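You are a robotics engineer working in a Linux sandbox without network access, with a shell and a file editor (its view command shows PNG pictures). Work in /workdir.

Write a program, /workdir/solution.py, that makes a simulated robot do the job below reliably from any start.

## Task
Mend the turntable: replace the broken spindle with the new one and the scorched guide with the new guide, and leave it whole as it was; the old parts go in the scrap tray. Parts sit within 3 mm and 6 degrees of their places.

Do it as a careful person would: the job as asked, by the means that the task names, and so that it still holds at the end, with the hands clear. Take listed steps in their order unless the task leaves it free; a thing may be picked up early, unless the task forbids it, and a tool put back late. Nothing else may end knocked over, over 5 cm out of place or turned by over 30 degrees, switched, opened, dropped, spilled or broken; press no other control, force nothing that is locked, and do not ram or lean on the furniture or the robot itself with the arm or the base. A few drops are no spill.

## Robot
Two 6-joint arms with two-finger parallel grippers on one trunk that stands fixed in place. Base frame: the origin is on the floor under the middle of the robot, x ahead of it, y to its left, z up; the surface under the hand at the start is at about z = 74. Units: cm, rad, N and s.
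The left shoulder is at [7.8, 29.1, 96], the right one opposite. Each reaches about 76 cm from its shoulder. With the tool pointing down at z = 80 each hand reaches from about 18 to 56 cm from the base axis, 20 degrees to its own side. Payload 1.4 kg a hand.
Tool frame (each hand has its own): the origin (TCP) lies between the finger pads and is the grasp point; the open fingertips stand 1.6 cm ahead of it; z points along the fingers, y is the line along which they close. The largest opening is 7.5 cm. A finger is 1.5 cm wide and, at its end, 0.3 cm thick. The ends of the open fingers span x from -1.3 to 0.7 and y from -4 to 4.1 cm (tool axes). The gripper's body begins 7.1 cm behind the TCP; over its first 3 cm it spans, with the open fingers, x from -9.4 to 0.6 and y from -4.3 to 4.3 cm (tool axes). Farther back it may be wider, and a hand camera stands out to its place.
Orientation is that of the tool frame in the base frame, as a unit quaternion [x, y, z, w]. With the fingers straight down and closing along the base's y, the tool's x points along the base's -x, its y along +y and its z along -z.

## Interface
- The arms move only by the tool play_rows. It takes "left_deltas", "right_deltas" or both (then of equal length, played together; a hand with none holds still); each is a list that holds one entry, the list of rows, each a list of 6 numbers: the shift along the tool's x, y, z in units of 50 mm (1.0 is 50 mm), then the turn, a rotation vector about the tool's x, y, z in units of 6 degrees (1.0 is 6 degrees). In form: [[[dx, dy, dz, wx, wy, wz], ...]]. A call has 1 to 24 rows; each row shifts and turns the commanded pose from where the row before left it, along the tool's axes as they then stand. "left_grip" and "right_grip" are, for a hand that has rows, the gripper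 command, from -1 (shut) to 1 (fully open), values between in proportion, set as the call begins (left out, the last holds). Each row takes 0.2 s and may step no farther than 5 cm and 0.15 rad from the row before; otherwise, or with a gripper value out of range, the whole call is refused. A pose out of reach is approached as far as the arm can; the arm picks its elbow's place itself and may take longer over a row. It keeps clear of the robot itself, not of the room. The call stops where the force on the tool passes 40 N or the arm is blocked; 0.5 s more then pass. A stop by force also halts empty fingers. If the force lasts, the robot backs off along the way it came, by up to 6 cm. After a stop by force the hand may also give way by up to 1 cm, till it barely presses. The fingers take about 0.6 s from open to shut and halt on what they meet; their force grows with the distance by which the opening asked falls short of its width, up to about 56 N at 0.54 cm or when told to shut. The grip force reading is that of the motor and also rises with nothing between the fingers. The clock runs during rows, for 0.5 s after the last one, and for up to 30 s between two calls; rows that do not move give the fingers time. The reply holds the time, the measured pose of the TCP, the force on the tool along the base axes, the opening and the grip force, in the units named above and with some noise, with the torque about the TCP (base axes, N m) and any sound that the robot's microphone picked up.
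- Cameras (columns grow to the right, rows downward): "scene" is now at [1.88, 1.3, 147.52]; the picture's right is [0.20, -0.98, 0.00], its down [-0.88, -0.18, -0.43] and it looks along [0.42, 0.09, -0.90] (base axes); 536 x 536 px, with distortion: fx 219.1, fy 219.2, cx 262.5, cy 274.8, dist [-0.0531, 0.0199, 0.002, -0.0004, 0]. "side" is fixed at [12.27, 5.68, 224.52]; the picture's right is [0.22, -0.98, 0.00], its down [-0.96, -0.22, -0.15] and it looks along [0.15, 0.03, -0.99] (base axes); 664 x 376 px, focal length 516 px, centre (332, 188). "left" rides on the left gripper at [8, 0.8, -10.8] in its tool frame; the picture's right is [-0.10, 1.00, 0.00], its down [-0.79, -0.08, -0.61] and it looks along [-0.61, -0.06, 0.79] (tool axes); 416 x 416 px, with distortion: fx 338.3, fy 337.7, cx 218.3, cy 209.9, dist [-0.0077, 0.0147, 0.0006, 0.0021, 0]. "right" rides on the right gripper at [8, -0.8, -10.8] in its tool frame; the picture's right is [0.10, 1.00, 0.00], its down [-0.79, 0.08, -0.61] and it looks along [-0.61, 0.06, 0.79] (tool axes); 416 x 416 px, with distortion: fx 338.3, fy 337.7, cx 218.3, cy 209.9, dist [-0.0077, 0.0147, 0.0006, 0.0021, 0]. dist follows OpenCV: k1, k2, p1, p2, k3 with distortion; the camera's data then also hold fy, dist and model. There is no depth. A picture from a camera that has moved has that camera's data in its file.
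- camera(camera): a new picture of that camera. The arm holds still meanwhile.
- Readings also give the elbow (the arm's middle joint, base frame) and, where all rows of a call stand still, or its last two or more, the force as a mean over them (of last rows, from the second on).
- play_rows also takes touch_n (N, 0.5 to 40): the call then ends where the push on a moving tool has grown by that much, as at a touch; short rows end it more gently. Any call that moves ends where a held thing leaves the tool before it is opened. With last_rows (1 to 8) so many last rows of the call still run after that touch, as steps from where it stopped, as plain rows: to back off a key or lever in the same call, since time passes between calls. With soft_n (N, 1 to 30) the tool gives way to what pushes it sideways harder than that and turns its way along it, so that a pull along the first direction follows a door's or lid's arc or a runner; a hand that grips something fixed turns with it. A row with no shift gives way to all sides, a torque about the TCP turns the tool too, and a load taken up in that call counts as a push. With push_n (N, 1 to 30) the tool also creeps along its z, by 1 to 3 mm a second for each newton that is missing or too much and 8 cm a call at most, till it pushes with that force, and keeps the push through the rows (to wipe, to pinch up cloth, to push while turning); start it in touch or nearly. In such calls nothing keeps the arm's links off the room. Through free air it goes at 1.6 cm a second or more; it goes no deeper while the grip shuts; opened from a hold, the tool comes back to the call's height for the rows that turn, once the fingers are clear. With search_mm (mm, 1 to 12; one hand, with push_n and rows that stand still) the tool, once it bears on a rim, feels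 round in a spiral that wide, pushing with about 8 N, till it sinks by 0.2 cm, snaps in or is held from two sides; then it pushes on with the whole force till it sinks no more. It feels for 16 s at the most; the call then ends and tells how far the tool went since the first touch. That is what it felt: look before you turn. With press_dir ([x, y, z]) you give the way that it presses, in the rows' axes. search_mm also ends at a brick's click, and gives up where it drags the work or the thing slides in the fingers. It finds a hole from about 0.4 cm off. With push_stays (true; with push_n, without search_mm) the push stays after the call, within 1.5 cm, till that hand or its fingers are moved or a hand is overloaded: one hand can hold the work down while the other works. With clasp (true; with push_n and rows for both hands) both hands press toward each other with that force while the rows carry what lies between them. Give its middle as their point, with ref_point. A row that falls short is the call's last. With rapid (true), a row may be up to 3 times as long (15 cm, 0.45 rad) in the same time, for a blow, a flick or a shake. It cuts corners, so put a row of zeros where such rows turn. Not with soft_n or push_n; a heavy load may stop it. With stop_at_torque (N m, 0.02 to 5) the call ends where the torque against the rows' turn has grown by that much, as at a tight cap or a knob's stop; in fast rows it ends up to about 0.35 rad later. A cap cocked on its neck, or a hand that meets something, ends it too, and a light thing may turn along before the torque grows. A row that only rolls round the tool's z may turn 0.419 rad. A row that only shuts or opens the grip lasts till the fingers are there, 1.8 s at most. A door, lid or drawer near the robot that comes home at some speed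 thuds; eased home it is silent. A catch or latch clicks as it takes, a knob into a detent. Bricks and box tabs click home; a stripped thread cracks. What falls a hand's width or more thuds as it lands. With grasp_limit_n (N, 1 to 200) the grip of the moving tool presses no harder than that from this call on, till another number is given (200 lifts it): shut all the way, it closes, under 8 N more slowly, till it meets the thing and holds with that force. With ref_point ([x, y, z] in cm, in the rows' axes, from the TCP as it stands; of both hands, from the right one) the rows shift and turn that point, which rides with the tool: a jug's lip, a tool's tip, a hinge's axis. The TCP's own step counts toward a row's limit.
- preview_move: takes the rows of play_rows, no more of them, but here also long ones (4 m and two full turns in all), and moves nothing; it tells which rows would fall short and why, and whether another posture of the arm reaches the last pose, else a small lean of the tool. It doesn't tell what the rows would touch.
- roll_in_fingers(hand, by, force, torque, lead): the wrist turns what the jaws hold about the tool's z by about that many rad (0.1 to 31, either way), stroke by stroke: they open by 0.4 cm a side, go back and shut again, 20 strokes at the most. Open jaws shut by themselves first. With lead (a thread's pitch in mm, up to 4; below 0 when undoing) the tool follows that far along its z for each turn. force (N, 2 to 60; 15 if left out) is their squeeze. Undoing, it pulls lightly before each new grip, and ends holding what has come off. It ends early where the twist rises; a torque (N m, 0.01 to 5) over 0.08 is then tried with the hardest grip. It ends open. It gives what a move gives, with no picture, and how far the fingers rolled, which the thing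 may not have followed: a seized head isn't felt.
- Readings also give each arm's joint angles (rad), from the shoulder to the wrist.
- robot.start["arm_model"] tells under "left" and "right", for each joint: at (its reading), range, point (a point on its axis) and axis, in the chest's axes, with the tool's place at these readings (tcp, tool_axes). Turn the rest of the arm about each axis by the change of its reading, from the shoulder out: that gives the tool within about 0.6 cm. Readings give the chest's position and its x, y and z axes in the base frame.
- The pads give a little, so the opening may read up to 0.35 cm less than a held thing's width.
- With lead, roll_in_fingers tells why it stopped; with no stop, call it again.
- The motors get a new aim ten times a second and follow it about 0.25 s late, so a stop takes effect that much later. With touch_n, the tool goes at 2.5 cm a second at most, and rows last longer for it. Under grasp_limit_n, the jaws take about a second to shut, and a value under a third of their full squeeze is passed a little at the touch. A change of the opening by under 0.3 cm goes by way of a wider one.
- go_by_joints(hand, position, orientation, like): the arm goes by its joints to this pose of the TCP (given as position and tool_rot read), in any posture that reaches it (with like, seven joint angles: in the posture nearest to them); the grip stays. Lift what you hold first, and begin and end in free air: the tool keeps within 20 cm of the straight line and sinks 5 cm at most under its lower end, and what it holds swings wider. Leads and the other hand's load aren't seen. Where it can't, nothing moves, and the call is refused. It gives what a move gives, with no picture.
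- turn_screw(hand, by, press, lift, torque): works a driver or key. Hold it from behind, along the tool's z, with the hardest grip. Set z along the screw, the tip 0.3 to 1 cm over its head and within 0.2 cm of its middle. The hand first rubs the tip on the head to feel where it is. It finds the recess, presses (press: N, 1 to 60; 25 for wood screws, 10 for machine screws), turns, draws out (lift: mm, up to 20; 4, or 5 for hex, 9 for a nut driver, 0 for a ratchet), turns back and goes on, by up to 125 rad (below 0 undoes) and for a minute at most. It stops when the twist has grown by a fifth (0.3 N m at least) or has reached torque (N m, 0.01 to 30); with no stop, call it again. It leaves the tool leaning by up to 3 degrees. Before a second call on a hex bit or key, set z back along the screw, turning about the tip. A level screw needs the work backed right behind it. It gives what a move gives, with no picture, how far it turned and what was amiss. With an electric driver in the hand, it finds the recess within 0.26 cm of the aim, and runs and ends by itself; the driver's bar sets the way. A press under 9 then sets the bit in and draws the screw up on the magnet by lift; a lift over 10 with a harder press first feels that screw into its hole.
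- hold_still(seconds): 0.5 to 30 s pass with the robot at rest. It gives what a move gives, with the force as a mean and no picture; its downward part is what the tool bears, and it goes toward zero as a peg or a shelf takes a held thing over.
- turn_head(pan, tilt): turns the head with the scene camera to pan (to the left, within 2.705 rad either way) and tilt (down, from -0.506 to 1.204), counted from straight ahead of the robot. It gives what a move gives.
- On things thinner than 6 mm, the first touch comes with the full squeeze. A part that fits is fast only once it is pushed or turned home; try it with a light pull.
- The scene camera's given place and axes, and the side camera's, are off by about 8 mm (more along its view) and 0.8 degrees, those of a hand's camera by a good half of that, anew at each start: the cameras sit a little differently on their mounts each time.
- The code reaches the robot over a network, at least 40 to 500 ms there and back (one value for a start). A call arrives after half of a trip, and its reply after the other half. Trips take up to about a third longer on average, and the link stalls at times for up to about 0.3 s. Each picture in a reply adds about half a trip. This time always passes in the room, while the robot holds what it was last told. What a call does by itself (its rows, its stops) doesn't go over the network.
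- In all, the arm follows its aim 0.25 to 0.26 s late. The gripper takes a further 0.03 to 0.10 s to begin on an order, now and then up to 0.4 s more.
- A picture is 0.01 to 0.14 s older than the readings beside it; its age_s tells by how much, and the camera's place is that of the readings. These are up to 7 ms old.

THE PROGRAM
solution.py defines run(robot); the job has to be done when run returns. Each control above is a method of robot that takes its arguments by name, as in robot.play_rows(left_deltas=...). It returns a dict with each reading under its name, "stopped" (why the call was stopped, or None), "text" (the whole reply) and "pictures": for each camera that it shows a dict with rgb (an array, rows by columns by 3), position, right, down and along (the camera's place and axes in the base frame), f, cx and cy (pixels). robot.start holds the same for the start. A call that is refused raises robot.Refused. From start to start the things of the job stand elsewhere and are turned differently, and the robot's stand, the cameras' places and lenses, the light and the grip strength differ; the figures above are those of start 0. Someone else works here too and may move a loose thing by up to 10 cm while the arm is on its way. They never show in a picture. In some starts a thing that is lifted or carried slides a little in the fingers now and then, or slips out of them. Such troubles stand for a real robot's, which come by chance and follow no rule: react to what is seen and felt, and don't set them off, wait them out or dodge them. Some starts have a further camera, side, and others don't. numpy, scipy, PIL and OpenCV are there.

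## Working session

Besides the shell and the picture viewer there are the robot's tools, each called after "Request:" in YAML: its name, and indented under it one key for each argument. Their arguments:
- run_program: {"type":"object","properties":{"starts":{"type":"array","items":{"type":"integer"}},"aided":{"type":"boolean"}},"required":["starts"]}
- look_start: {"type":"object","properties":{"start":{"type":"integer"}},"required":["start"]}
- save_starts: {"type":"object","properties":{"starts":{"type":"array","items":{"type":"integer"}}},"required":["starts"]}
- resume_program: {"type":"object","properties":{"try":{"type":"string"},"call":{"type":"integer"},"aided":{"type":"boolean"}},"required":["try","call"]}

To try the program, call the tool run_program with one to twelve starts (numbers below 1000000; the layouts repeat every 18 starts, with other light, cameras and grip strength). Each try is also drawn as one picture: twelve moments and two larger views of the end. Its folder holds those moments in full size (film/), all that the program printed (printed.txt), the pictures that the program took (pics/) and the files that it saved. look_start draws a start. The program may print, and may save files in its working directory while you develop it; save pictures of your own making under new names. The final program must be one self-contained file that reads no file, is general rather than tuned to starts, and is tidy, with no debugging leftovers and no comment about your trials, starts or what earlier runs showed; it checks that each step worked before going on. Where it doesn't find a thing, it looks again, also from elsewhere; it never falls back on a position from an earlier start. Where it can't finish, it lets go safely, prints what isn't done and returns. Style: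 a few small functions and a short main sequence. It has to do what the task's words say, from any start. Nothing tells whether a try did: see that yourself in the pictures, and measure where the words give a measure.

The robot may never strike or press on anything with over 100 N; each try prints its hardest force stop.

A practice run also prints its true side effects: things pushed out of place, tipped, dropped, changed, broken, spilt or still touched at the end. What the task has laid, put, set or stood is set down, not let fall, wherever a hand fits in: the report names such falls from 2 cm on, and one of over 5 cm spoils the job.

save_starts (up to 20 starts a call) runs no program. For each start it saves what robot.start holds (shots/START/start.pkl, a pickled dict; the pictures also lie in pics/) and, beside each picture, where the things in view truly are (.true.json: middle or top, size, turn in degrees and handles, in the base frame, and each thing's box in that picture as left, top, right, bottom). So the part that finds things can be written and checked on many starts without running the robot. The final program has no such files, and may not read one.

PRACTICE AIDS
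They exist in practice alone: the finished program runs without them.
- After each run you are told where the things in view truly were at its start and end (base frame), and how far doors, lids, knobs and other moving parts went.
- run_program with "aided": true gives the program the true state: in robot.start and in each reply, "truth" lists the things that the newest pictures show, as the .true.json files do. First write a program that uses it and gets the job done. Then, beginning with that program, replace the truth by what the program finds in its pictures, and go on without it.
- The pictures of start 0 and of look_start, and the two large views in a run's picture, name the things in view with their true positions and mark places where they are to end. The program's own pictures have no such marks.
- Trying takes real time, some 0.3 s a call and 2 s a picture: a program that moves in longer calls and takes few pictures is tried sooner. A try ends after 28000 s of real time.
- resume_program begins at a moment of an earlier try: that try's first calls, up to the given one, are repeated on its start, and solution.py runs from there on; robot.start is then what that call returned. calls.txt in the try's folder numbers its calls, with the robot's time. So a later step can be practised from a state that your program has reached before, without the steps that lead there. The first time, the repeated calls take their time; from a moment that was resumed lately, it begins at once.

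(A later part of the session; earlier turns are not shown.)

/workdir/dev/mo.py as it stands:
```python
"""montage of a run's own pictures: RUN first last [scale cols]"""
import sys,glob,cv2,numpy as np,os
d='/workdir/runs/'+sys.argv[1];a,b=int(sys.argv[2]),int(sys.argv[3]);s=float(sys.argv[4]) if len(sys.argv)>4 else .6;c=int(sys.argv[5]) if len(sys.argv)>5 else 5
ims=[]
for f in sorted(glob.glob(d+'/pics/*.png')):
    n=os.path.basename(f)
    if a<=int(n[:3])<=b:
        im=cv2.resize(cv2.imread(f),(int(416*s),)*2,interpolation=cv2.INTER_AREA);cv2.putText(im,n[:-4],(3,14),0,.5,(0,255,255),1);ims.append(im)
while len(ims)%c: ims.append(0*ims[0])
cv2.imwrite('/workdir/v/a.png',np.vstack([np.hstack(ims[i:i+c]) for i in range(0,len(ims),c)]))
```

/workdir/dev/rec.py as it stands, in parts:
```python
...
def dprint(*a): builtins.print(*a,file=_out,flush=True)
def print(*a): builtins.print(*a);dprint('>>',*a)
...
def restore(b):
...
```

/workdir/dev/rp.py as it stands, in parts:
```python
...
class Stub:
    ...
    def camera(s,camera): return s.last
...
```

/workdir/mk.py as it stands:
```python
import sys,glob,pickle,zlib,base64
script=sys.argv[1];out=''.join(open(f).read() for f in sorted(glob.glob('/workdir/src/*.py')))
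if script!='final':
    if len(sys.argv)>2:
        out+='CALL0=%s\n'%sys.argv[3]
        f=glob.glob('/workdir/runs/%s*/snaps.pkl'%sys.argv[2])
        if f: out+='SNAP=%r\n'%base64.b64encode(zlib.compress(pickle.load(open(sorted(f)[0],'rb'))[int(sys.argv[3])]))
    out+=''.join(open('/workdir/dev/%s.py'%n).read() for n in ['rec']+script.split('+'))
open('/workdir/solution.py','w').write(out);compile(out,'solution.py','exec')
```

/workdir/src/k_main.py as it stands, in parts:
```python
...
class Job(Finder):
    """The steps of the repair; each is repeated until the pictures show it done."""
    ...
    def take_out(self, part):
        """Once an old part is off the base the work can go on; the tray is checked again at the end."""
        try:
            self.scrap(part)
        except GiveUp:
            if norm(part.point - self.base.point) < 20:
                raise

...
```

View /workdir/v/a.png

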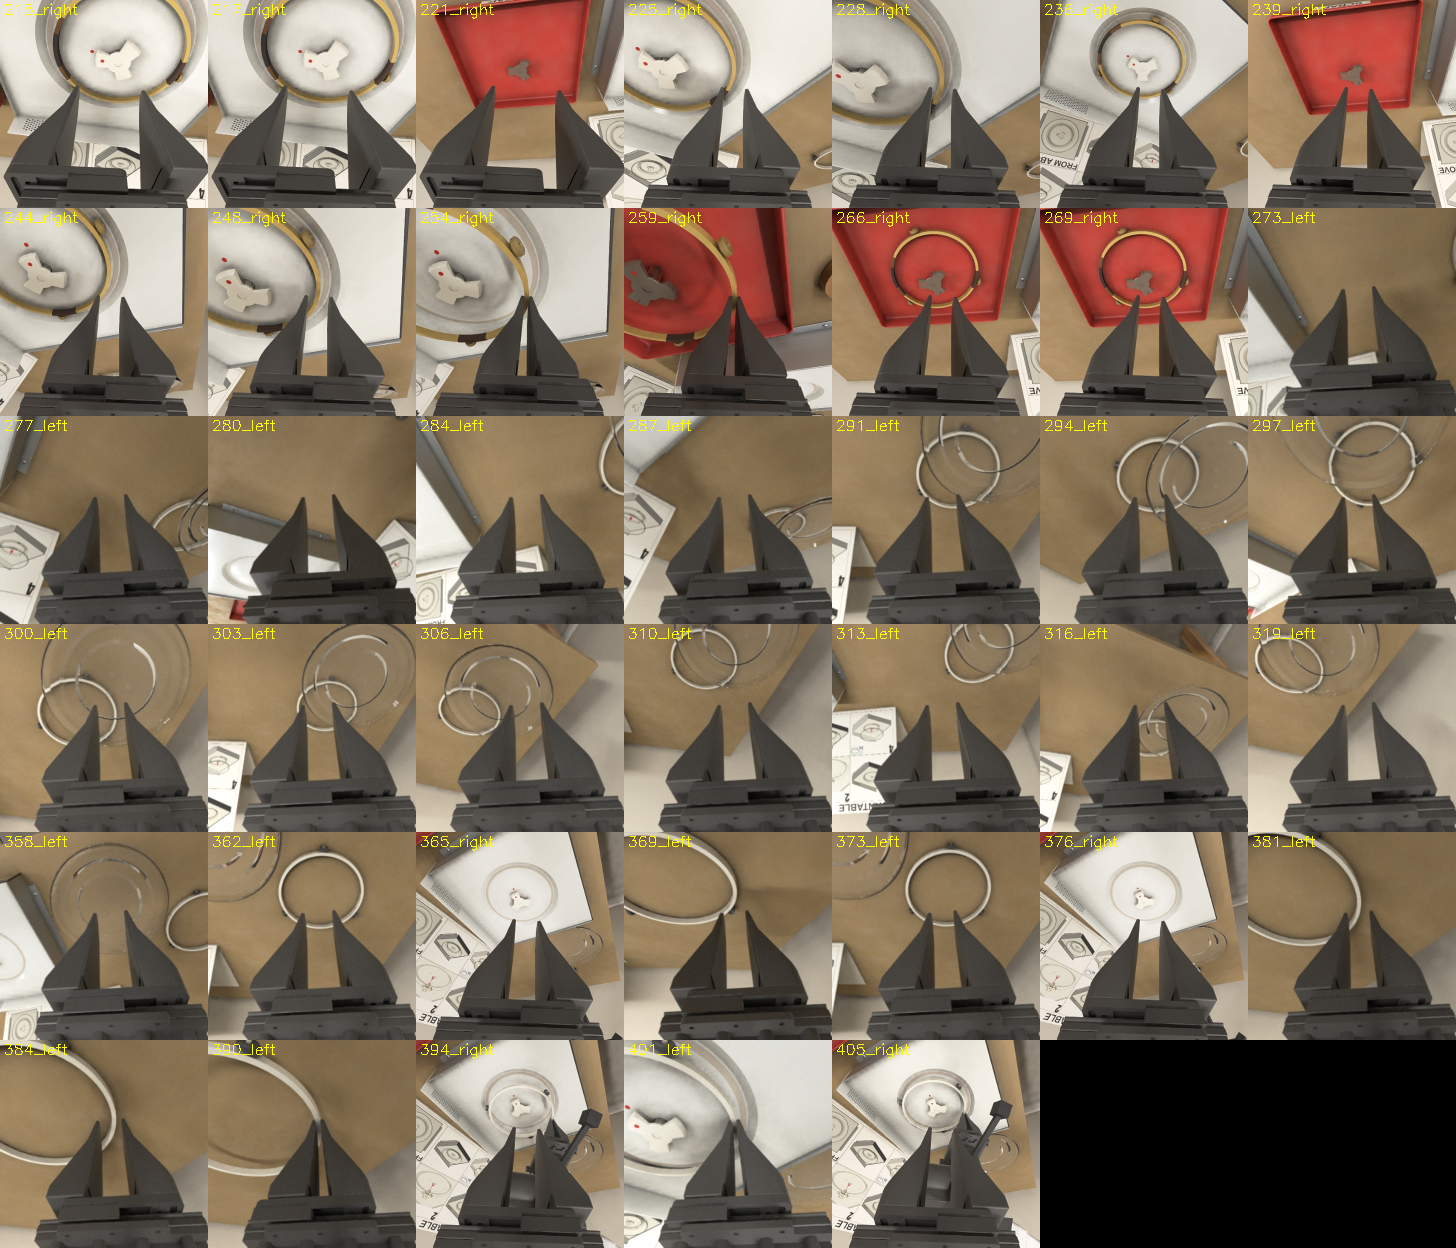

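```bash
cd /workdir && python dev/mo.py 063_start2002 39 102 0.7 4 && cp v/a.png v/b.png && python - <<'E'
import cv2,numpy as np
ims=[cv2.imread('/workdir/runs/063_start2002/film/'+n) for n in ('02_76s.png','03_117s.png','04_177s.png')]
print(ims[0].shape)
cv2.imwrite('/workdir/v/a.png',np.hstack(ims))
E
sed -n 48,82p runs/063_start2002/calls.txt | tr '\n' ';'; cat dev/rec.py
```

```text
(400, 640, 3)
48 97.0 s play_rows;49 97.5 s camera;50 102.7 s play_rows;51 104.6 s play_rows;52 109.8 s play_rows;53 112.6 s play_rows;54 115.2 s play_rows;55 117.0 s play_rows;56 118.5 s play_rows;57 120.5 s play_rows;58 122.3 s play_rows;59 124.0 s play_rows;60 125.6 s play_rows;61 127.6 s play_rows;62 129.5 s play_rows;63 135.7 s play_rows;64 137.0 s play_rows;65 138.8 s play_rows;66 140.5 s play_rows;67 146.1 s play_rows;68 149.0 s play_rows;69 155.4 s play_rows;70 160.8 s play_rows;71 164.6 s play_rows;72 168.9 s play_rows;73 171.1 s play_rows;74 172.6 s play_rows;75 176.9 s play_rows;76 180.8 s play_rows;77 182.1 s play_rows;78 182.6 s camera;79 187.6 s play_rows;80 188.7 s play_rows;81 189.1 s camera;82 192.8 s play_rows;
import pickle, time
np.set_printoptions(precision=2, suppress=True, linewidth=190)
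import builtins
_out=open('dbg.txt','w')
def dprint(*a): builtins.print(*a,file=_out,flush=True)
def print(*a): builtins.print(*a);dprint('>>',*a)
SNAP=globals().get('SNAP')
BENCH=[]
def plain(v): return isinstance(v,(np.ndarray,float,int,bool,str,np.generic,type(None))) or type(v) in (tuple,list) and all(map(plain,v))
def objects(b):
    O={'bench':b,'belief':b.belief}
    for a in (b.left,b.right):
        O[a.side]=a
        for k,v in vars(a).items():
            if isinstance(v,Unknown): O[a.side+k]=v
    for t in b.things: O[t.name]=t
    return O
def snapshot(b):
    return pickle.dumps({n:{k:(('arm',v.side) if isinstance(v,Arm) else v) for k,v in vars(o).items() if (plain(v) or isinstance(v,Arm)) and k not in ('balls','solids','rests')} for n,o in objects(b).items()})
def restore(b):
    if not SNAP: return False
    import base64,zlib
    D=pickle.loads(zlib.decompress(base64.b64decode(SNAP)))
    for n,o in objects(b).items():
        for k,v in D.get(n,{}).items():
            if n=='belief':
                cur=getattr(o,k);cur[tuple(slice(0,m) for m in v.shape)]=v
            else: setattr(o,k,getattr(b,v[1]) if type(v) is tuple and len(v)==2 and isinstance(v[0],str) and v[0]=='arm' else v)
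    return True
_binit=Bench.__init__
def binit(self,r): _binit(self,r);BENCH.append(self)
Bench.__init__=binit
class Rec:
    def __init__(s,r):
        s._r=r;s.start=dict(r.start);s.log=[('start',{},s.start)];s.Refused=r.Refused;s.last=r.start;s.truth={};s.note(r.start);s.snaps={};s.n0=globals().get('CALL0',0)
        if s.start['t']>1:
            if not SNAP:
                for h in ('left','right'): s.start.update(r.go_by_joints(hand=h,position=s.start[h+'_position'],orientation=s.start[h+'_tool_rot']));s.n0+=1
            s.start['pictures']={h:r.camera(camera=h)['pictures'][h] for h in ('left','right')};s.n0+=2
        s.log+=[('none',{},{})]*s.n0
    def note(s,o): s.truth.update({t['name']:t for t in o.get('truth',[])})
    def snap(s):
        if BENCH: s.snaps[len(s.log)-1]=snapshot(BENCH[0])
    def __getattr__(s,n):
        def f(**k):
            o=getattr(s._r,n)(**k);s.log.append((n,k,o));s.last=o;s.note(o);return o
        return f
    def save(s):
        s.snap();pickle.dump(s.log,open('log.pkl','wb'));pickle.dump(s.snaps,open('snaps.pkl','wb'))
    def tr(s,*names):
        for t in s.last.get('truth',[]):
            if t['name'] in names: dprint('    TRUE',t['name'],t['centre'],'yaw',t['yaw'],'tilt',t['tilt'],t['foot_top_z'])
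def run(robot):
    r=Rec(robot)
    try: main(r)
    except Exception as e:
        import traceback;dprint(traceback.format_exc());print('EXC',repr(e)[:200])
    finally: r.save()
DBG={'n':0,'obs':[]}
def pstr(P): return '%s yaw %.1f tilt %.1f'%(P[:3,3],np.degrees(yaw(P)),np.degrees(tilt(P)))
_measure,_observe,_look,_move=measure,observe,Arm.look,Arm.move
def measure(*a):
    out=_measure(*a);DBG['m']=out;return out
def observe(picture,thing,shape,free):
    ok=_observe(picture,thing,shape,free);fit,(sl,prior,ch,post)=DBG['m'];E=shape(inv(fit.pose)[:3,3]);usual=shape==getattr(thing,'shape',shape)
    DBG['obs'].append(dict(n=picture.n,name=thing.name,ok=ok,fit=fit.pose,share=fit.share,cam=picture.camera.pose,pose=thing.pose,prior=prior,change=ch,pts=E.points,free=np.packbits(free>.5),usual=usual))
    tr={t['name']:t for t in picture.truth}.get(thing.name)
    b=BENCH[0];rel='rel %s'%apply(inv(b.base.pose),thing.point) if thing is not b.base and norm(thing.point-b.base.point)<9 else ''
    if thing.name!='fingers' and (usual or ok): dprint('   pic',picture.n,picture.camera.holder.side[0],thing.name,('OK' if ok else 'NO')+'*'*(not usual),'%.2f/%d chi %.0f'%(fit.share,fit.count,ch@inv(prior)@ch),pstr(thing.pose),rel,'TRUE %s %s %s'%(tr['centre'],tr['yaw'],tr['tilt']) if tr else '')
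    return ok
def look_(self):
    p=_look(self);p.n=len(self.robot.log)-1;p.truth=self.robot.last.get('truth',[]);self.robot.last['cam']=self.camera.pose;self.robot.last['mount']=self.camera.local;self.robot.last['opening']=self.opening;self.robot.log[0][2]['obs']=DBG['obs'];return p
def move_(self,*g,**k):
    self.robot.snap();ok=_move(self,*g,**k);e=to_twist(self.pose@inv(g[-1]));o=self.robot.last
    dprint('#%d t%.0f'%(len(self.robot.log)-1,o['t']),self.side[0],'to',g[-1][:3,3].round(1),'err',self.pose[:3,3]-g[-1][:3,3],np.degrees(e[3:]).round(1),'trim %.0f'%(abs(self.trim).max()*1e3),'Fz',o[self.side+'_contact_force'][2],'w',self.opening,k.get('press',''),'' if ok else 'STOP %s'%self.robot.log[-2][2].get('stopped'),o.get('heard') or '',*[l for l in o['text'].split('\n') if 'leant' in l])
    return ok
Arm.look,Arm.move=look_,move_
if 'Job' in globals():
    _mis,_sig=Job.misfits,Finder.sighting
    def mis(self):
        o=_mis(self);T=self.left.robot.truth;dprint('>> MISFIT',np.array(o),[T[n]['centre'] for n in ('glass platter','new guide') if n in T]);return o
    def sig(self,p,t):
        o=_sig(self,p,t);f=DBG['m'][0];dprint('   sight',p.n,t.name,'%.2f/%d'%(f.share,f.count),'NONE' if o is None else pstr(inv(self.base.pose)@o));return o
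    Job.misfits,Finder.sighting=mis,sig
```

View /workdir/v/b.png

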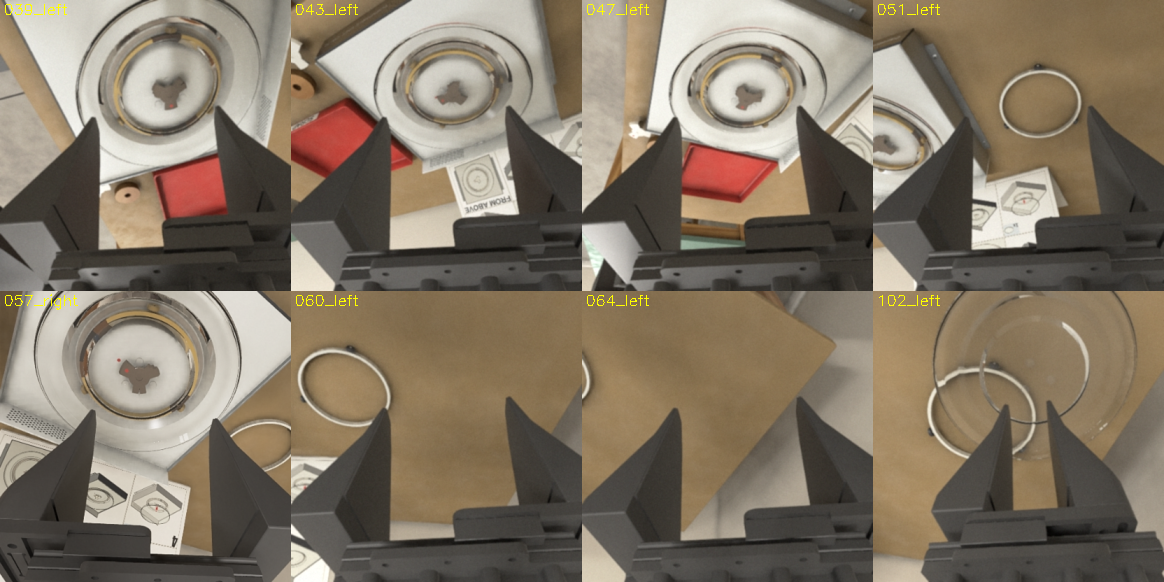

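View /workdir/v/a.png

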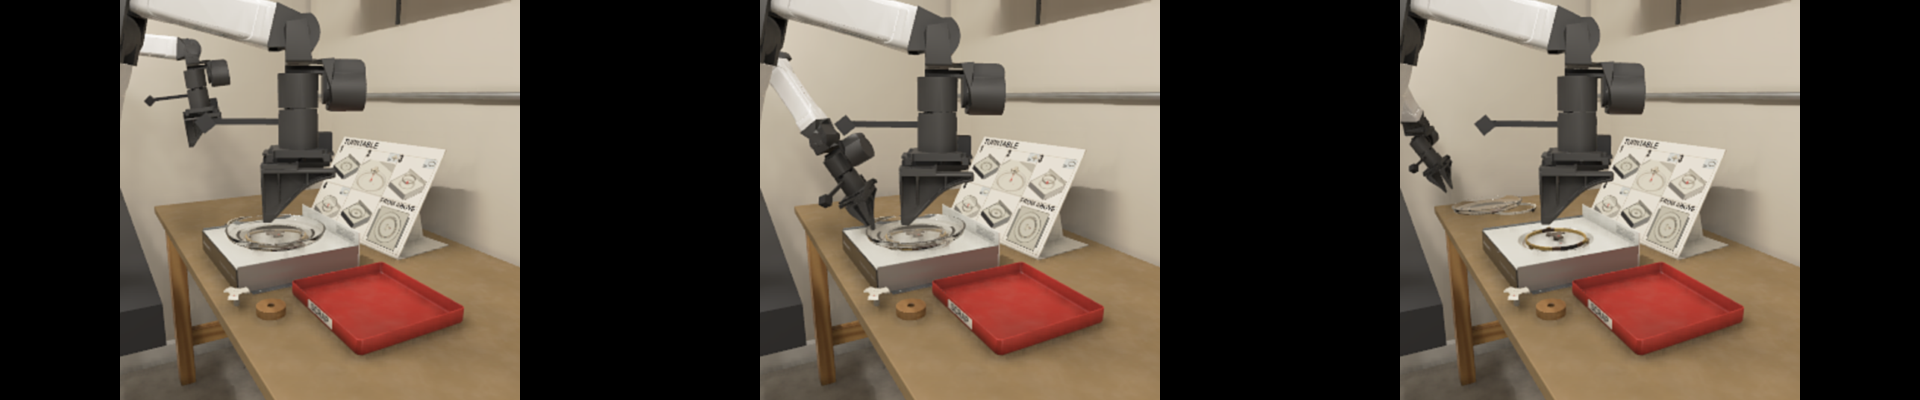

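```bash
cd /workdir && cp solution.py dev/final_063.py && cat > solution.py <<'E'
def run(robot):
    s=robot.start
    print(s['t'],s['left_position'],s['left_grip_width'],s['left_gripper_force'],s['left_contact_force'],s['left_ft_torque'])
    for c in ('side','right','left'):
        try: o=robot.camera(camera=c)
        except Exception as e: print(e);continue
        print(c,[(t['name'],t['centre'],t['tilt']) for t in o['truth'] if t['name'] in('glass platter','new guide')])
E
```

```text
(no output)
```

Request:
resume_program:
  try: "063_start2002"
  call: 68
  aided: true

```text
start 2002: the program ran to its end; ended at 151 s after 3 calls; force stops 0; side effects: tt platter is still touched; picture: runs/064_start2002/film.png
truly, at the start (base frame, cm): new guide middle [52.1, 22.5, 74.7], turned -71.0 degrees; glass platter middle [48.0, -7.0, 81.1], turned -90.0 degrees; new spindle middle [31.6, -26.2, 75.4], turned -121.0 degrees; scorched guide middle [48.0, -7.0, 79.2], turned -40.0 degrees; scrap top [54.5, -39.0, 74.4], turned -90.0 degrees; drilled block middle [36.5, -32.0, 74.8], turned -90.0 degrees; first new guide wheel middle [54.6, 14.9, 74.7], turned to -0.0 degrees (shut 0.0, open 360.0); scrap tray middle [54.5, -39.0, 75.5], turned -90.0 degrees
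truly, at the end (base frame, cm): new guide middle [52.1, 22.5, 74.7], turned -71.0 degrees; glass platter middle [47.9, -6.8, 84.7], turned -89.0 degrees; new spindle middle [31.6, -26.2, 75.4], turned -121.0 degrees; broken spindle middle [48.3, -7.2, 79.0], turned -90.0 degrees; scorched guide middle [48.1, -6.8, 79.2], turned -39.0 degrees; scrap top [54.5, -39.0, 74.4], turned -90.0 degrees; third scorched guide wheel middle [40.6, -9.7, 79.2], turned to 3.7 degrees (shut 0.0, open 360.0); first scorched guide wheel middle [54.3, -11.9, 79.2], turned to -11.6 degrees (shut 0.0, open 360.0); drilled block middle [36.5, -32.0, 74.8], turned -90.0 degrees; third new guide wheel middle [44.2, 24.1, 74.7], turned to -0.0 degrees (shut 0.0, open 360.0); scrap tray middle [54.5, -39.0, 75.5], turned -90.0 degrees; leaflet middle [81.6, 0.1, 87.3], turned -84.0 degrees
truly, parts that move: first new guide wheel turns from 0 (shut) to 360 (open) degrees: -0 at the start, -0 to -0 on the way, -0 at the end; third new guide wheel turns from 0 (shut) to 360 (open) degrees: -0 at the start, -0 to -0 on the way, -0 at the end; third scorched guide wheel turns from 0 (shut) to 360 (open) degrees: 3.7 at the start, 3.7 to 3.7 on the way, 3.7 at the end; first scorched guide wheel turns from 0 (shut) to 360 (open) degrees: -11.6 at the start, -11.6 to -11.6 on the way, -11.6 at the end
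149.0 [38.56, 0.06, 86.85] 0.46 53.1 [1.4, -1.6, -5.4] [0.5, 0.52, -0.03]
side [('new guide', [52.1, 22.5, 74.7], 0), ('glass platter', [47.9, -6.8, 84.7], 1)]
right [('new guide', [52.1, 22.5, 74.7], 0), ('glass platter', [47.9, -6.8, 84.7], 1)]
left [('new guide', [52.1, 22.5, 74.7], 0), ('glass platter', [47.9, -6.8, 84.7], 1)]
```

Request:
resume_program:
  try: "063_start2002"
  call: 69
  aided: true

```text
start 2002: the program ran to its end; ended at 157 s after 3 calls; force stops 0; side effects: tt platter is still touched; picture: runs/065_start2002/film.png
truly, at the start (base frame, cm): new guide middle [52.1, 22.5, 74.7], turned -71.0 degrees; glass platter middle [48.0, -7.0, 81.1], turned -90.0 degrees; new spindle middle [31.6, -26.2, 75.4], turned -121.0 degrees; scorched guide middle [48.0, -7.0, 79.2], turned -40.0 degrees; scrap top [54.5, -39.0, 74.4], turned -90.0 degrees; drilled block middle [36.5, -32.0, 74.8], turned -90.0 degrees; first new guide wheel middle [54.6, 14.9, 74.7], turned to -0.0 degrees (shut 0.0, open 360.0); scrap tray middle [54.5, -39.0, 75.5], turned -90.0 degrees
truly, at the end (base frame, cm): new guide middle [52.1, 22.5, 74.7], turned -71.0 degrees; glass platter middle [45.8, 25.8, 85.0], turned -83.0 degrees; new spindle middle [31.6, -26.2, 75.4], turned -121.0 degrees; broken spindle middle [48.3, -7.2, 79.0], turned -90.0 degrees; scorched guide middle [48.1, -6.8, 79.2], turned -39.0 degrees; scrap top [54.5, -39.0, 74.4], turned -90.0 degrees; drilled block middle [36.5, -32.0, 74.8], turned -90.0 degrees; scrap tray middle [54.5, -39.0, 75.5], turned -90.0 degrees; third scorched guide wheel middle [40.6, -9.7, 79.2], turned to 3.7 degrees (shut 0.0, open 360.0); first scorched guide wheel middle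 [54.3, -11.9, 79.2], turned to -11.6 degrees (shut 0.0, open 360.0)
truly, parts that move: first new guide wheel turns from 0 (shut) to 360 (open) degrees: -0 at the start, -0 to -0 on the way, -0 at the end; third scorched guide wheel turns from 0 (shut) to 360 (open) degrees: 3.7 at the start, 3.7 to 3.7 on the way, 3.7 at the end; first scorched guide wheel turns from 0 (shut) to 360 (open) degrees: -11.6 at the start, -11.6 to -11.6 on the way, -11.6 at the end; third new guide wheel turns from 0 (shut) to 360 (open) degrees: -0 at the start, -0 to -0 on the way, -0 at the end
155.2 [35.61, 32.96, 86.5] 0.46 53.1 [-4.1, -2.6, -5.9] [0.47, 0.46, 0.11]
side [('new guide', [52.1, 22.5, 74.7], 0), ('glass platter', [45.8, 25.8, 85.0], 1)]
right [('new guide', [52.1, 22.5, 74.7], 0), ('glass platter', [45.8, 25.8, 85.0], 1)]
left [('new guide', [52.1, 22.5, 74.7], 0), ('glass platter', [45.8, 25.8, 85.0], 1)]
```

Request:
resume_program:
  try: "063_start2002"
  call: 70
  aided: true

```text
start 2002: the program ran to its end; ended at 163 s after 3 calls; force stops 0; side effects: tt platter is still touched; picture: runs/066_start2002/film.png
truly, at the start (base frame, cm): new guide middle [52.1, 22.5, 74.7], turned -71.0 degrees; glass platter middle [48.0, -7.0, 81.1], turned -90.0 degrees; new spindle middle [31.6, -26.2, 75.4], turned -121.0 degrees; scorched guide middle [48.0, -7.0, 79.2], turned -40.0 degrees; scrap top [54.5, -39.0, 74.4], turned -90.0 degrees; drilled block middle [36.5, -32.0, 74.8], turned -90.0 degrees; first new guide wheel middle [54.6, 14.9, 74.7], turned to -0.0 degrees (shut 0.0, open 360.0); scrap tray middle [54.5, -39.0, 75.5], turned -90.0 degrees
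truly, at the end (base frame, cm): new guide middle [52.7, 43.1, 74.7], turned -61.0 degrees; glass platter middle [44.3, 47.7, 77.4], turned -80.0 degrees; new spindle middle [31.6, -26.2, 75.4], turned -121.0 degrees; broken spindle middle [48.3, -7.2, 79.0], turned -90.0 degrees; scorched guide middle [48.1, -6.8, 79.2], turned -39.0 degrees; scrap top [54.5, -39.0, 74.4], turned -90.0 degrees; drilled block middle [36.5, -32.0, 74.8], turned -90.0 degrees; scrap tray middle [54.5, -39.0, 75.5], turned -90.0 degrees; third scorched guide wheel middle [40.6, -9.7, 79.2], turned to 3.7 degrees (shut 0.0, open 360.0); first scorched guide wheel middle [54.3, -11.9, 79.2], turned to -11.6 degrees (shut 0.0, open 360.0)
truly, parts that move: first new guide wheel turns from 0 (shut) to 360 (open) degrees: -0 at the start, -0 to -0 on the way, -0 at the end; third scorched guide wheel turns from 0 (shut) to 360 (open) degrees: 3.7 at the start, 3.7 to 3.7 on the way, 3.7 at the end; first scorched guide wheel turns from 0 (shut) to 360 (open) degrees: -11.6 at the start, -11.6 to -11.6 on the way, -11.6 at the end; third new guide wheel turns from 0 (shut) to 360 (open) degrees: -0 at the start, -0 to 1475.7 on the way, 1475.6 at the end
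160.6 [33.05, 54.29, 81.29] 0.51 53.1 [0.4, 1.2, -4.2] [0.12, 0.37, -0.1]
side [('new guide', [52.7, 43.1, 74.7], 0), ('glass platter', [44.2, 47.7, 77.4], 10)]
right [('new guide', [52.7, 43.1, 74.7], 0), ('glass platter', [44.3, 47.7, 77.4], 10)]
left [('new guide', [52.7, 43.1, 74.7], 0), ('glass platter', [44.3, 47.7, 77.4], 10)]
```

```bash
cd /workdir && for s in 2000 2001; do ls runs/063_start$s/pics | grep png | sed 's/.png//' | tr '\n' ' '; echo; grep camera runs/063_start$s/calls.txt | awk '{printf "%s ", $1}'; echo; done; grep camera runs/063_start2002/calls.txt | awk '{printf "%s ", $1}'; python dev/mo.py 063_start2000 185 260 0.45 8; cp v/a.png v/b.png; python dev/mo.py 063_start2001 185 280 0.45 8
```

```text
000_left 000_right 000_scene 000_side 002_left 004_right 009_left 015_right 019_right 022_right 026_right 030_right 033_right 038_left 041_left 046_left 050_left 056_right 060_left 064_left 097_left 101_right 104_right 108_right 112_right 117_right 124_right 128_right 137_right 140_right 143_right 148_right 153_right 159_right 164_right 171_right 173_right 182_right 186_right 189_right 193_right 198_right 209_right 212_right 217_right 220_right 226_right 231_right 238_right 240_right 245_left 248_left 251_left 256_right 260_left 263_left 269_left 273_right 276_left 281_right 288_right 293_left 297_right 316_right 323_right 332_right 339_right 341_right 345_left 349_right 352_right 354_right 356_right 
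2 4 8 12 15 18 21 24 26 30 33 36 39 44 47 50 75 78 81 84 88 92 98 102 109 112 115 119 124 129 133 140 142 150 153 156 160 164 174 177 181 184 190 194 201 203 207 210 213 217 221 224 229 233 236 241 247 252 255 273 280 288 295 297 300 304 307 309 311 
000_left 000_right 000_scene 000_side 002_left 004_right 009_left 015_right 018_right 022_right 026_right 030_right 032_right 038_left 042_left 046_left 050_left 055_right 058_left 062_left 108_left 111_right 115_right 118_right 123_right 128_right 134_right 139_right 147_right 150_right 154_right 158_right 163_right 168_right 173_right 184_right 195_right 204_right 207_right 210_right 215_right 218_right 226_right 229_right 233_right 236_right 244_right 248_right 256_right 258_right 263_left 266_left 269_left 272_right 276_left 281_left 288_left 293_right 298_left 302_right 311_right 315_left 318_right 337_right 343_right 348_right 359_right 361_right 364_left 369_right 372_right 374_right 376_right 
2 4 8 12 15 18 21 24 26 30 33 36 39 43 46 49 84 87 90 93 97 102 107 111 118 121 124 128 132 137 141 151 161 169 172 175 179 182 189 192 196 199 206 210 217 219 223 226 229 232 236 240 247 251 256 260 268 272 275 292 298 303 313 315 318 322 325 327 329 
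2 4 8 12 15 18 21 24 26 30 33 36 39 43 46 49 78 81 84 87 91 95 100 104 111 114 117 121 125 130 134 138 140 157 167 169 178 180 183 187 190 197 200 204 208 214 218 225 227 231 234 237 240 243 246 249 252 255 258 261 264 267 270 273 310 313 316 320 324 327 331 334 340 344 350 354 367 371 374 404 411 414 421 423 426 430 433 435 437 
```

View /workdir/v/b.png

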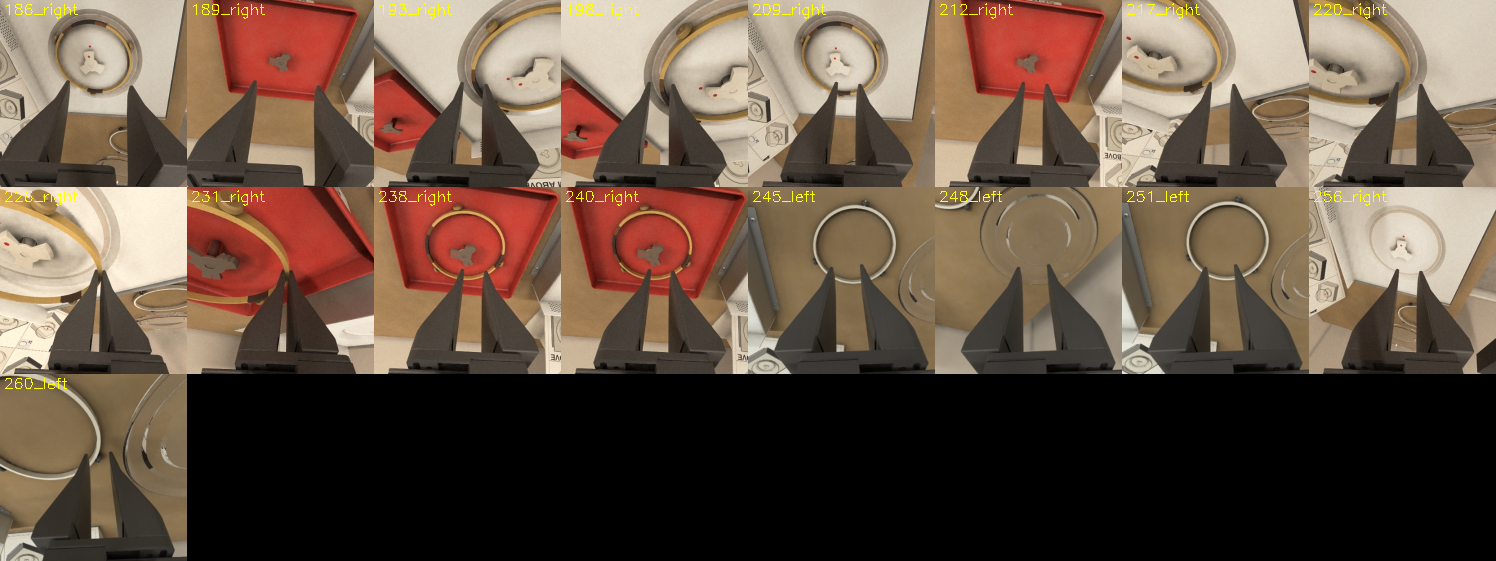

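View /workdir/v/a.png

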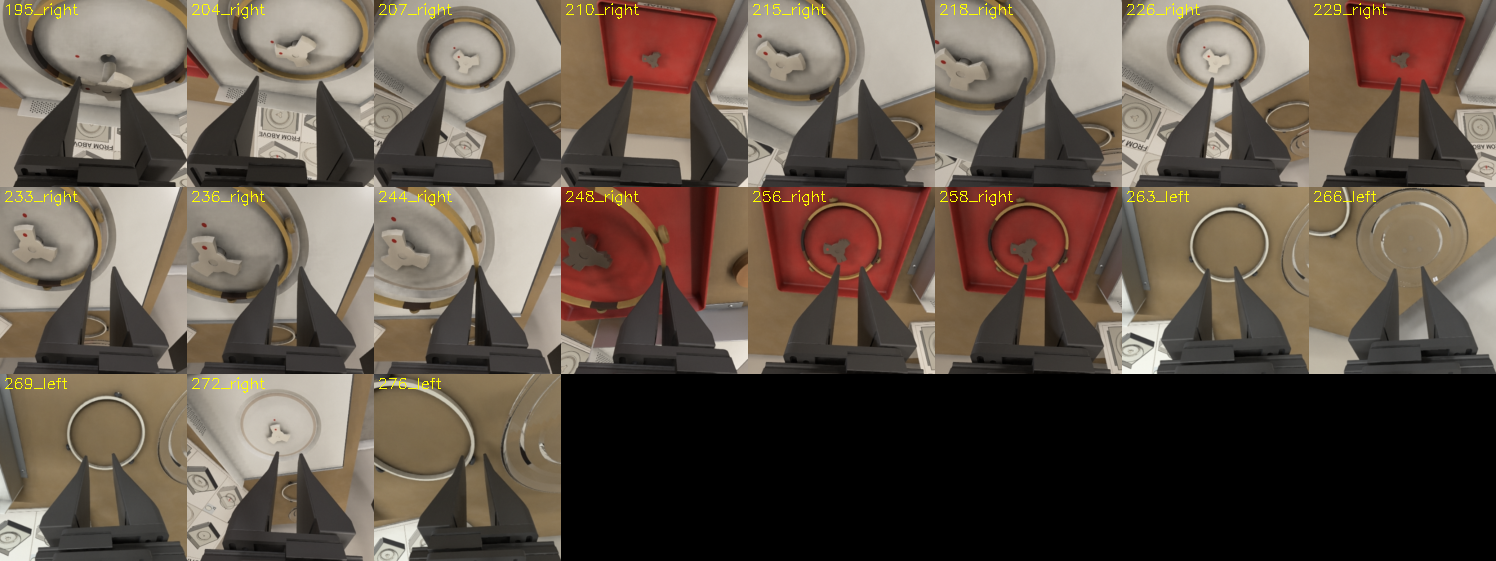

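```bash
cd /workdir && sed -n 163,175p runs/063_start2000/calls.txt | tr '\n' ';'; echo; sed -n 181,190p runs/063_start2001/calls.txt | tr '\n' ';'; echo; sed -n 189,198p runs/063_start2002/calls.txt | tr '\n' ';'; echo; grep -l "scorched guide: it is not between" runs/0[45]*/dbg.txt runs/06*/dbg.txt; grep -l "new guide: it is not between" runs/0[45]*/dbg.txt runs/06*/dbg.txt; cat > solution.py <<'E'
def run(robot):
    s=robot.start
    print(s['t'],s['right_position'],s['right_grip_width'],s['right_gripper_force'],s['right_contact_force'])
    for c in ('right',):
        o=robot.camera(camera=c)
        print(c,[(t['name'],t['centre'],t['tilt']) for t in o['truth'] if t['name'] in('scorched guide',)])
E
```

```text
163 317.3 s play_rows;164 317.6 s camera;165 320.4 s play_rows;166 322.6 s play_rows;167 326.1 s play_rows;168 327.3 s play_rows;169 328.6 s play_rows;170 329.6 s go_by_joints;171 333.9 s play_rows;172 339.4 s play_rows;173 340.4 s play_rows;174 340.6 s camera;175 345.2 s play_rows;
181 350.8 s play_rows;182 351.0 s camera;183 353.8 s play_rows;184 355.8 s play_rows;185 357.1 s play_rows;186 361.3 s play_rows;187 363.9 s play_rows;188 364.8 s play_rows;189 365.1 s camera;190 369.4 s play_rows;
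189 410.5 s play_rows;190 410.9 s camera;191 413.8 s play_rows;192 415.9 s play_rows;193 417.5 s play_rows;194 422.0 s play_rows;195 424.8 s play_rows;196 426.0 s play_rows;197 426.5 s camera;198 431.2 s play_rows;
runs/043_start22/dbg.txt
runs/044_start42/dbg.txt
runs/044_start82/dbg.txt
runs/045_start82/dbg.txt
runs/046_start112/dbg.txt
runs/047_start123/dbg.txt
runs/048_start137/dbg.txt
runs/052_start144/dbg.txt
runs/058_start160/dbg.txt
runs/043_start22/dbg.txt
runs/043_start27/dbg.txt
runs/043_start36/dbg.txt
runs/044_start45/dbg.txt
runs/044_start64/dbg.txt
runs/045_start43/dbg.txt
runs/046_start116/dbg.txt
runs/048_start137/dbg.txt
runs/048_start141/dbg.txt
```

Request:
resume_program:
  try: "063_start2001"
  call: 184
  aided: true

```text
start 2001: the program ran to its end; ended at 356 s after 1 calls; force stops 0; side effects: none; picture: runs/067_start2001/film.png
truly, at the start (base frame, cm): new guide middle [42.5, 36.9, 74.7], turned -68.0 degrees; glass platter middle [43.0, 3.0, 81.1], turned -90.0 degrees; new spindle middle [28.1, -14.2, 75.4], turned -11.0 degrees; scorched guide middle [43.0, 3.0, 79.2], turned -40.0 degrees; scrap top [49.5, -29.0, 74.4], turned -90.0 degrees; drilled block middle [31.5, -22.0, 74.8], turned -90.0 degrees; first new guide wheel middle [45.5, 29.4, 74.7], turned to -0.0 degrees (shut 0.0, open 360.0); scrap tray middle [49.5, -29.0, 75.5], turned -90.0 degrees
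truly, at the end (base frame, cm): new guide middle [42.5, 36.9, 74.7], turned -68.0 degrees; glass platter middle [39.6, 58.7, 75.2], turned -78.0 degrees; new spindle middle [43.0, 2.8, 79.0], turned -89.0 degrees; broken spindle middle [50.2, -29.5, 75.8], turned -92.0 degrees; scorched guide middle [42.6, 3.3, 79.2], turned -41.0 degrees; scrap top [49.5, -29.0, 74.4], turned -90.0 degrees; third scorched guide wheel middle [35.1, 0.7, 79.2], turned to 702.1 degrees (shut 0.0, open 360.0); second scorched guide wheel middle [44.2, 11.1, 79.2], turned to 132.9 degrees (shut 0.0, open 360.0); third new guide wheel middle [34.6, 38.0, 74.7], turned to -0.0 degrees (shut 0.0, open 360.0); first new guide wheel middle [45.5, 29.4, 74.7], turned to -0.0 degrees (shut 0.0, open 360.0); drilled block middle [31.5, -22.0, 74.8], turned -90.0 degrees; leaflet middle [76.2, 15.5, 87.3], turned -80.0 degrees; scrap tray middle [49.5, -29.0, 75.5], turned -90.0 degrees
truly, parts that move: first new guide wheel turns from 0 (shut) to 360 (open) degrees: -0 at the start, -0 to -0 on the way, -0 at the end; third scorched guide wheel turns from 0 (shut) to 360 (open) degrees: 702.1 at the start, 702.1 to 702.1 on the way, 702.1 at the end; second scorched guide wheel turns from 0 (shut) to 360 (open) degrees: 132.9 at the start, 132.9 to 132.9 on the way, 132.9 at the end; third new guide wheel turns from 0 (shut) to 360 (open) degrees: -0 at the start, -0 to -0 on the way, -0 at the end
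355.8 [36.81, 8.5, 81.84] 0.0 23.7 [-2.3, -2.3, -0.3]
right [('scorched guide', [42.6, 3.3, 79.2], 0)]
```

```bash
cd /workdir && for r in 046_start112 047_start123 052_start144 058_start160; do echo == $r; grep -B4 "scorched guide: it is not between" runs/$r/dbg.txt | cut -c1-200; done
```

```text
== 046_start112
#152 t280 r to [43.3 -1.3 82.8] err [-0.06  0.07 -0.17] [-0.  -0.   0.1] trim 7 Fz -1.5 w 1.93   
   pic 154 r scorched guide OK 0.95/52 chi 4 [47.38 -7.34 79.48] yaw 80.2 tilt 0.5 rel [-0.02  0.    0.43] TRUE [47.9, -7.0, 79.2] -40.0 0
#155 t284 r to [43.6 -1.1 81. ] err [0.09 0.04 0.14] [ 0.2 -0.3  0.1] trim 7 Fz -0.6 w 1.93   
#158 t290 r to [43.7 -1.  84.1] err [0.   0.06 0.07] [ 0.2 -0.2  0.1] trim 0 Fz 1.5 w 0.0  STOP stopped in row 13 (right hand): the held thing left the tool; the commanded pose is now the measured one
>> scorched guide: it is not between the fingers; trying again
--
#188 t342 r to [ 41.9 -12.2  83. ] err [-0.12  0.22  0.13] [0.  0.1 0.2] trim 3 Fz 0.7 w 1.9   
#189 t343 r to [ 41.9 -12.2  83. ] err [0.01 0.05 0.08] [ 0.1 -0.   0.2] trim 3 Fz 0.2 w 1.9   
   pic 191 r scorched guide OK 0.67/44 chi 3 [47.43 -7.41 79.69] yaw 73.9 tilt 0.8 rel [ 0.02 -0.13  0.62] TRUE [48.0, -7.2, 79.2] -53.0 0
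#192 t347 r to [ 42.1 -12.4  81.2] err [-0.1  -0.07  0.09] [ 0.1  0.2 -0.1] trim 4 Fz -0.1 w 1.9   
>> scorched guide: it is not between the fingers; trying again
== 047_start123
#166 t319 r to [40.2  3.4 82.7] err [-0.09  0.05  0.11] [0.2 0.1 0.2] trim 1 Fz -0.2 w 1.95   
   pic 168 r scorched guide OK 0.88/66 chi 0 [47.44  2.55 79.44] yaw 79.3 tilt 0.3 rel [-0.15 -0.19  0.43] TRUE [47.8, 2.8, 79.2] -40.0 0
#169 t322 r to [40.2  3.8 80.9] err [-0.09  0.01  0.08] [0.2 0.1 0.1] trim 3 Fz -0.3 w 1.95   
#172 t329 r to [40.2  3.8 84.1] err [-0.09 -0.06 -0.25] [-0.2  0.2  0. ] trim 0 Fz 0.7 w 0.0  STOP stopped in row 13 (right hand): the held thing left the tool; the commanded pose is now the measured 
>> scorched guide: it is not between the fingers; trying again
== 052_start144
#163 t337 r to [31.3 10.6 80.9] err [ 0.06 -0.09  0.09] [0.1 0.1 0. ] trim 5 Fz 0.8 w 1.9   
#165 t343 r to [31.3 10.6 84. ] err [ 0.08 -0.06 -0.06] [-0.  -0.1  0. ] trim 4 Fz -1.4 w 0.28   
   pic 167 r scorched guide OK 0.87/62 chi 16 [37.78  6.97 82.85] yaw 69.8 tilt 5.0 rel [-0.45 -1.15  3.86] TRUE [37.6, 6.9, 82.6] -51.0 6
#169 t349 r to [ 38.5 -21.   79.7] err [-5.61 25.45  6.97] [-3.2 -2.2 -4.5] trim 0 Fz -0.4 w 0.0  STOP stopped in row 11 (right hand): the held thing left the tool; the commanded pose is now the measu
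>> scorched guide: it is not between the fingers; trying again
== 058_start160
#182 t409 r to [33.3  6.2 80.9] err [-0.1   0.01 -0.03] [-0.1  0.1  0.1] trim 9 Fz -0.6 w 1.86   
#184 t415 r to [33.3  6.2 84. ] err [-0.11 -0.01 -0.3 ] [-0.3  0.3  0.1] trim 9 Fz 0.6 w 0.42   
   pic 186 r scorched guide OK 0.93/53 chi 0 [37.19 12.39 81.99] yaw 78.7 tilt 0.8 rel [-0.05 -0.12  2.98] TRUE [38.0, 12.8, 81.8] -41.0 0
#188 t422 r to [ 39.1 -25.4  79.8] err [-2.94 15.19  6.38] [-0.3 -0.6  1.6] trim 0 Fz -0.5 w 0.08  STOP stopped in row 17 (right hand): the held thing left the tool; the commanded pose is now the meas
>> scorched guide: it is not between the fingers; trying again
```

```bash
cd /workdir && cat > dev/z5.py <<'E'
def main(r):
    b=Job(r);steps=[b.survey,b.set_platter_aside,b.find_old_guide,b.replace_spindle,lambda:b.take_out(b.old_guide)]
    b.stage=0;restore(b)
    for i in range(b.stage,len(steps)):
        b.stage=i;dprint('=====',steps[i].__name__,len(r.log)-1);steps[i]()
E
python mk.py z5 && cat dev/rp.py dev/u.py | head -80
```

```text
from u import *
import os
os.chdir('/workdir/v');S=core();exec(open('/workdir/dev/rec.py').read(),S.__dict__);S.dprint=print
S.Arm.play=lambda *a,**k:True
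class Stub:
    def __init__(s,L): s.L=L;s.start=L[0][2];s.log=L[:1]
    def camera(s,camera): return s.last
    def snap(s): pass
def replay(run,cls=None):
    L=runlog(run);r=Stub(L);r.obs=L[0][2].get('obs');b=(cls or S.Finder)(r)
    def it():
        for i,(n,k,o) in enumerate(L):
            r.last=o;r.log=L[:i+1]
            if n=='play_rows':
                b.left.note(o);b.right.note(o)
            if n=='camera' and k['camera'] in ('left','right'):
                a=getattr(b,k['camera']);yield i,a,b.look(a)
    return b,it()
def at(run,i):
    """bench as it was at the last snapshot before picture i, and that picture"""
    import base64,zlib
    import gc;S.BENCH.clear();S.DBG["obs"].clear();gc.collect();L=runlog(run);r=Stub(L);b=S.Finder(r);sn=pickle.load(open(sorted(glob.glob(f'/workdir/runs/{run}*'))[0]+'/snaps.pkl','rb'));j=max(k for k in sn if k<i)
    S.SNAP=base64.b64encode(zlib.compress(sn[j]));S.restore(b)
    for n,k,o in L[j:i]:
        if n=='play_rows': b.left.note(o);b.right.note(o)
    r.last=L[i][2];r.log=L[:i+1];a=getattr(b,L[i][1]['camera']);return b,a,b.look(a)
def good(p,pose,shape,free,k=3,half=110):
    """crop with found (green) / missing (magenta) edge samples; pose in the camera frame"""
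    E=shape(inv(pose)[:3,3]);px,nr=p.trace(pose,E);d,seen,found=S.match_edges(p,E,px,nr,2,free);g=found&(abs(d)<1.2)
    im=draw(p,[(pose,E.points[g],(0,200,0)),(pose,E.points[seen&~g],(255,0,255))],k);c=np.clip(px[seen].mean(0),half,416-half)
    return im[int((c[1]-half)*k):int((c[1]+half)*k),int((c[0]-half)*k):int((c[0]+half)*k)]
def snap(run,j,cls=None):
    import base64,zlib
    S.BENCH.clear();L=runlog(run);r=Stub(L);b=(cls or S.Job)(r);sn=pickle.load(open(sorted(glob.glob(f'/workdir/runs/{run}*'))[0]+'/snaps.pkl','rb'));j=max(k for k in sn if k<=j)
    S.SNAP=base64.b64encode(zlib.compress(sn[j]));S.restore(b);return b
def why(b,a,P,pose,g):
    tool=pose@g.tool;h=b.arm_balls(a,tool,S.hand_balls(g.opening));h[:,3]+=np.minimum(.1*np.linalg.norm(h[:,:3]-tool[:3,3],axis=1),1.3)-.35;p,r=h[:,:3],h[:,3]
    o={'table':(p[:,2]-74-r).min(),'robot':np.where(r<5,S.distances(S.ROBOT_SOLIDS,p)-r,9).min()}
    for t in b.things:
        if t.known and t is not P: o[t.name]=(S.distances(t.solids,S.apply(inv(t.pose),p))-r).min() if t.solids else S.clearance(h,S.placed(t.pose,t.balls))
    return min(o.values()),{k:round(float(v),2) for k,v in o.items() if v<.3}
def grasps(b,P,a,n=8):
    R=sorted([(why(b,a,P,P.pose,g),i,a.room(P.pose@g.tool)) for i,g in enumerate(P.grasps) if a.room(P.pose@g.tool)>0],key=lambda r:-r[0][0])
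    for w,i,r in R[:n]: print(' ',a.side,i,'room %.2f'%r,'dir',(P.pose@P.grasps[i].tool)[:3,2].round(2),w[1])
def frozen(run,ids):
    out=[]
    for i in ids:
        b,a,p=at(run,i)
        class C: pass
        c=C();c.pose=p.camera.pose;p.camera=c;out.append(p)
    return out
import numpy as np, cv2, json, pickle, glob, os
from scipy.spatial.transform import Rotation as Rot
np.set_printoptions(precision=3,suppress=True,linewidth=170)
def load(s): return pickle.load(open(f'/workdir/shots/{s}/start.pkl','rb'))
def truth(s):
    seen={}
    for f in glob.glob(f'/workdir/shots/{s}/pics/*.true.json'):
        for t in json.load(open(f))['things']: seen[t['name']]=t
    return seen
def T(R,p):
    M=np.eye(4);M[:3,:3]=R;M[:3,3]=p;return M
def toolT(d,h): return T(Rot.from_quat(d[h+'_tool_rot']).as_matrix(),d[h+'_position'])
def camT(p):
    R=np.array([p['right'],p['down'],p['along']]).T
    return T(Rot.from_matrix(R).as_matrix(),p['position'])
def proj(p,X,C=None):
    C=camT(p) if C is None else C
    Y=(np.atleast_2d(X)-C[:3,3])@C[:3,:3]
    x,y=Y[:,0]/Y[:,2],Y[:,1]/Y[:,2]
    k1,k2,p1,p2,k3=p.get('dist',[0]*5)
    r=x*x+y*y;g=1+k1*r+k2*r*r+k3*r**3
    return np.c_[p['f']*(x*g+2*p1*x*y+p2*(r+2*x*x))+p['cx'],p.get('fy',p['f'])*(y*g+p1*(r+2*y*y)+2*p2*x*y)+p['cy']]
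inv=np.linalg.inv
def sheet(ims,n,name,scale=1):
    ims=[cv2.resize(i,None,fx=scale,fy=scale,interpolation=cv2.INTER_CUBIC if scale>1 else cv2.INTER_AREA) if scale!=1 else i for i in ims]
    h=max(i.shape[0] for i in ims);w=max(i.shape[1] for i in ims)
    rows=(len(ims)+n-1)//n
    o=np.zeros((rows*h,n*w,3),np.uint8)
    for k,i in enumerate(ims): o[k//n*h:k//n*h+i.shape[0],k%n*w:k%n*w+i.shape[1]]=i
```

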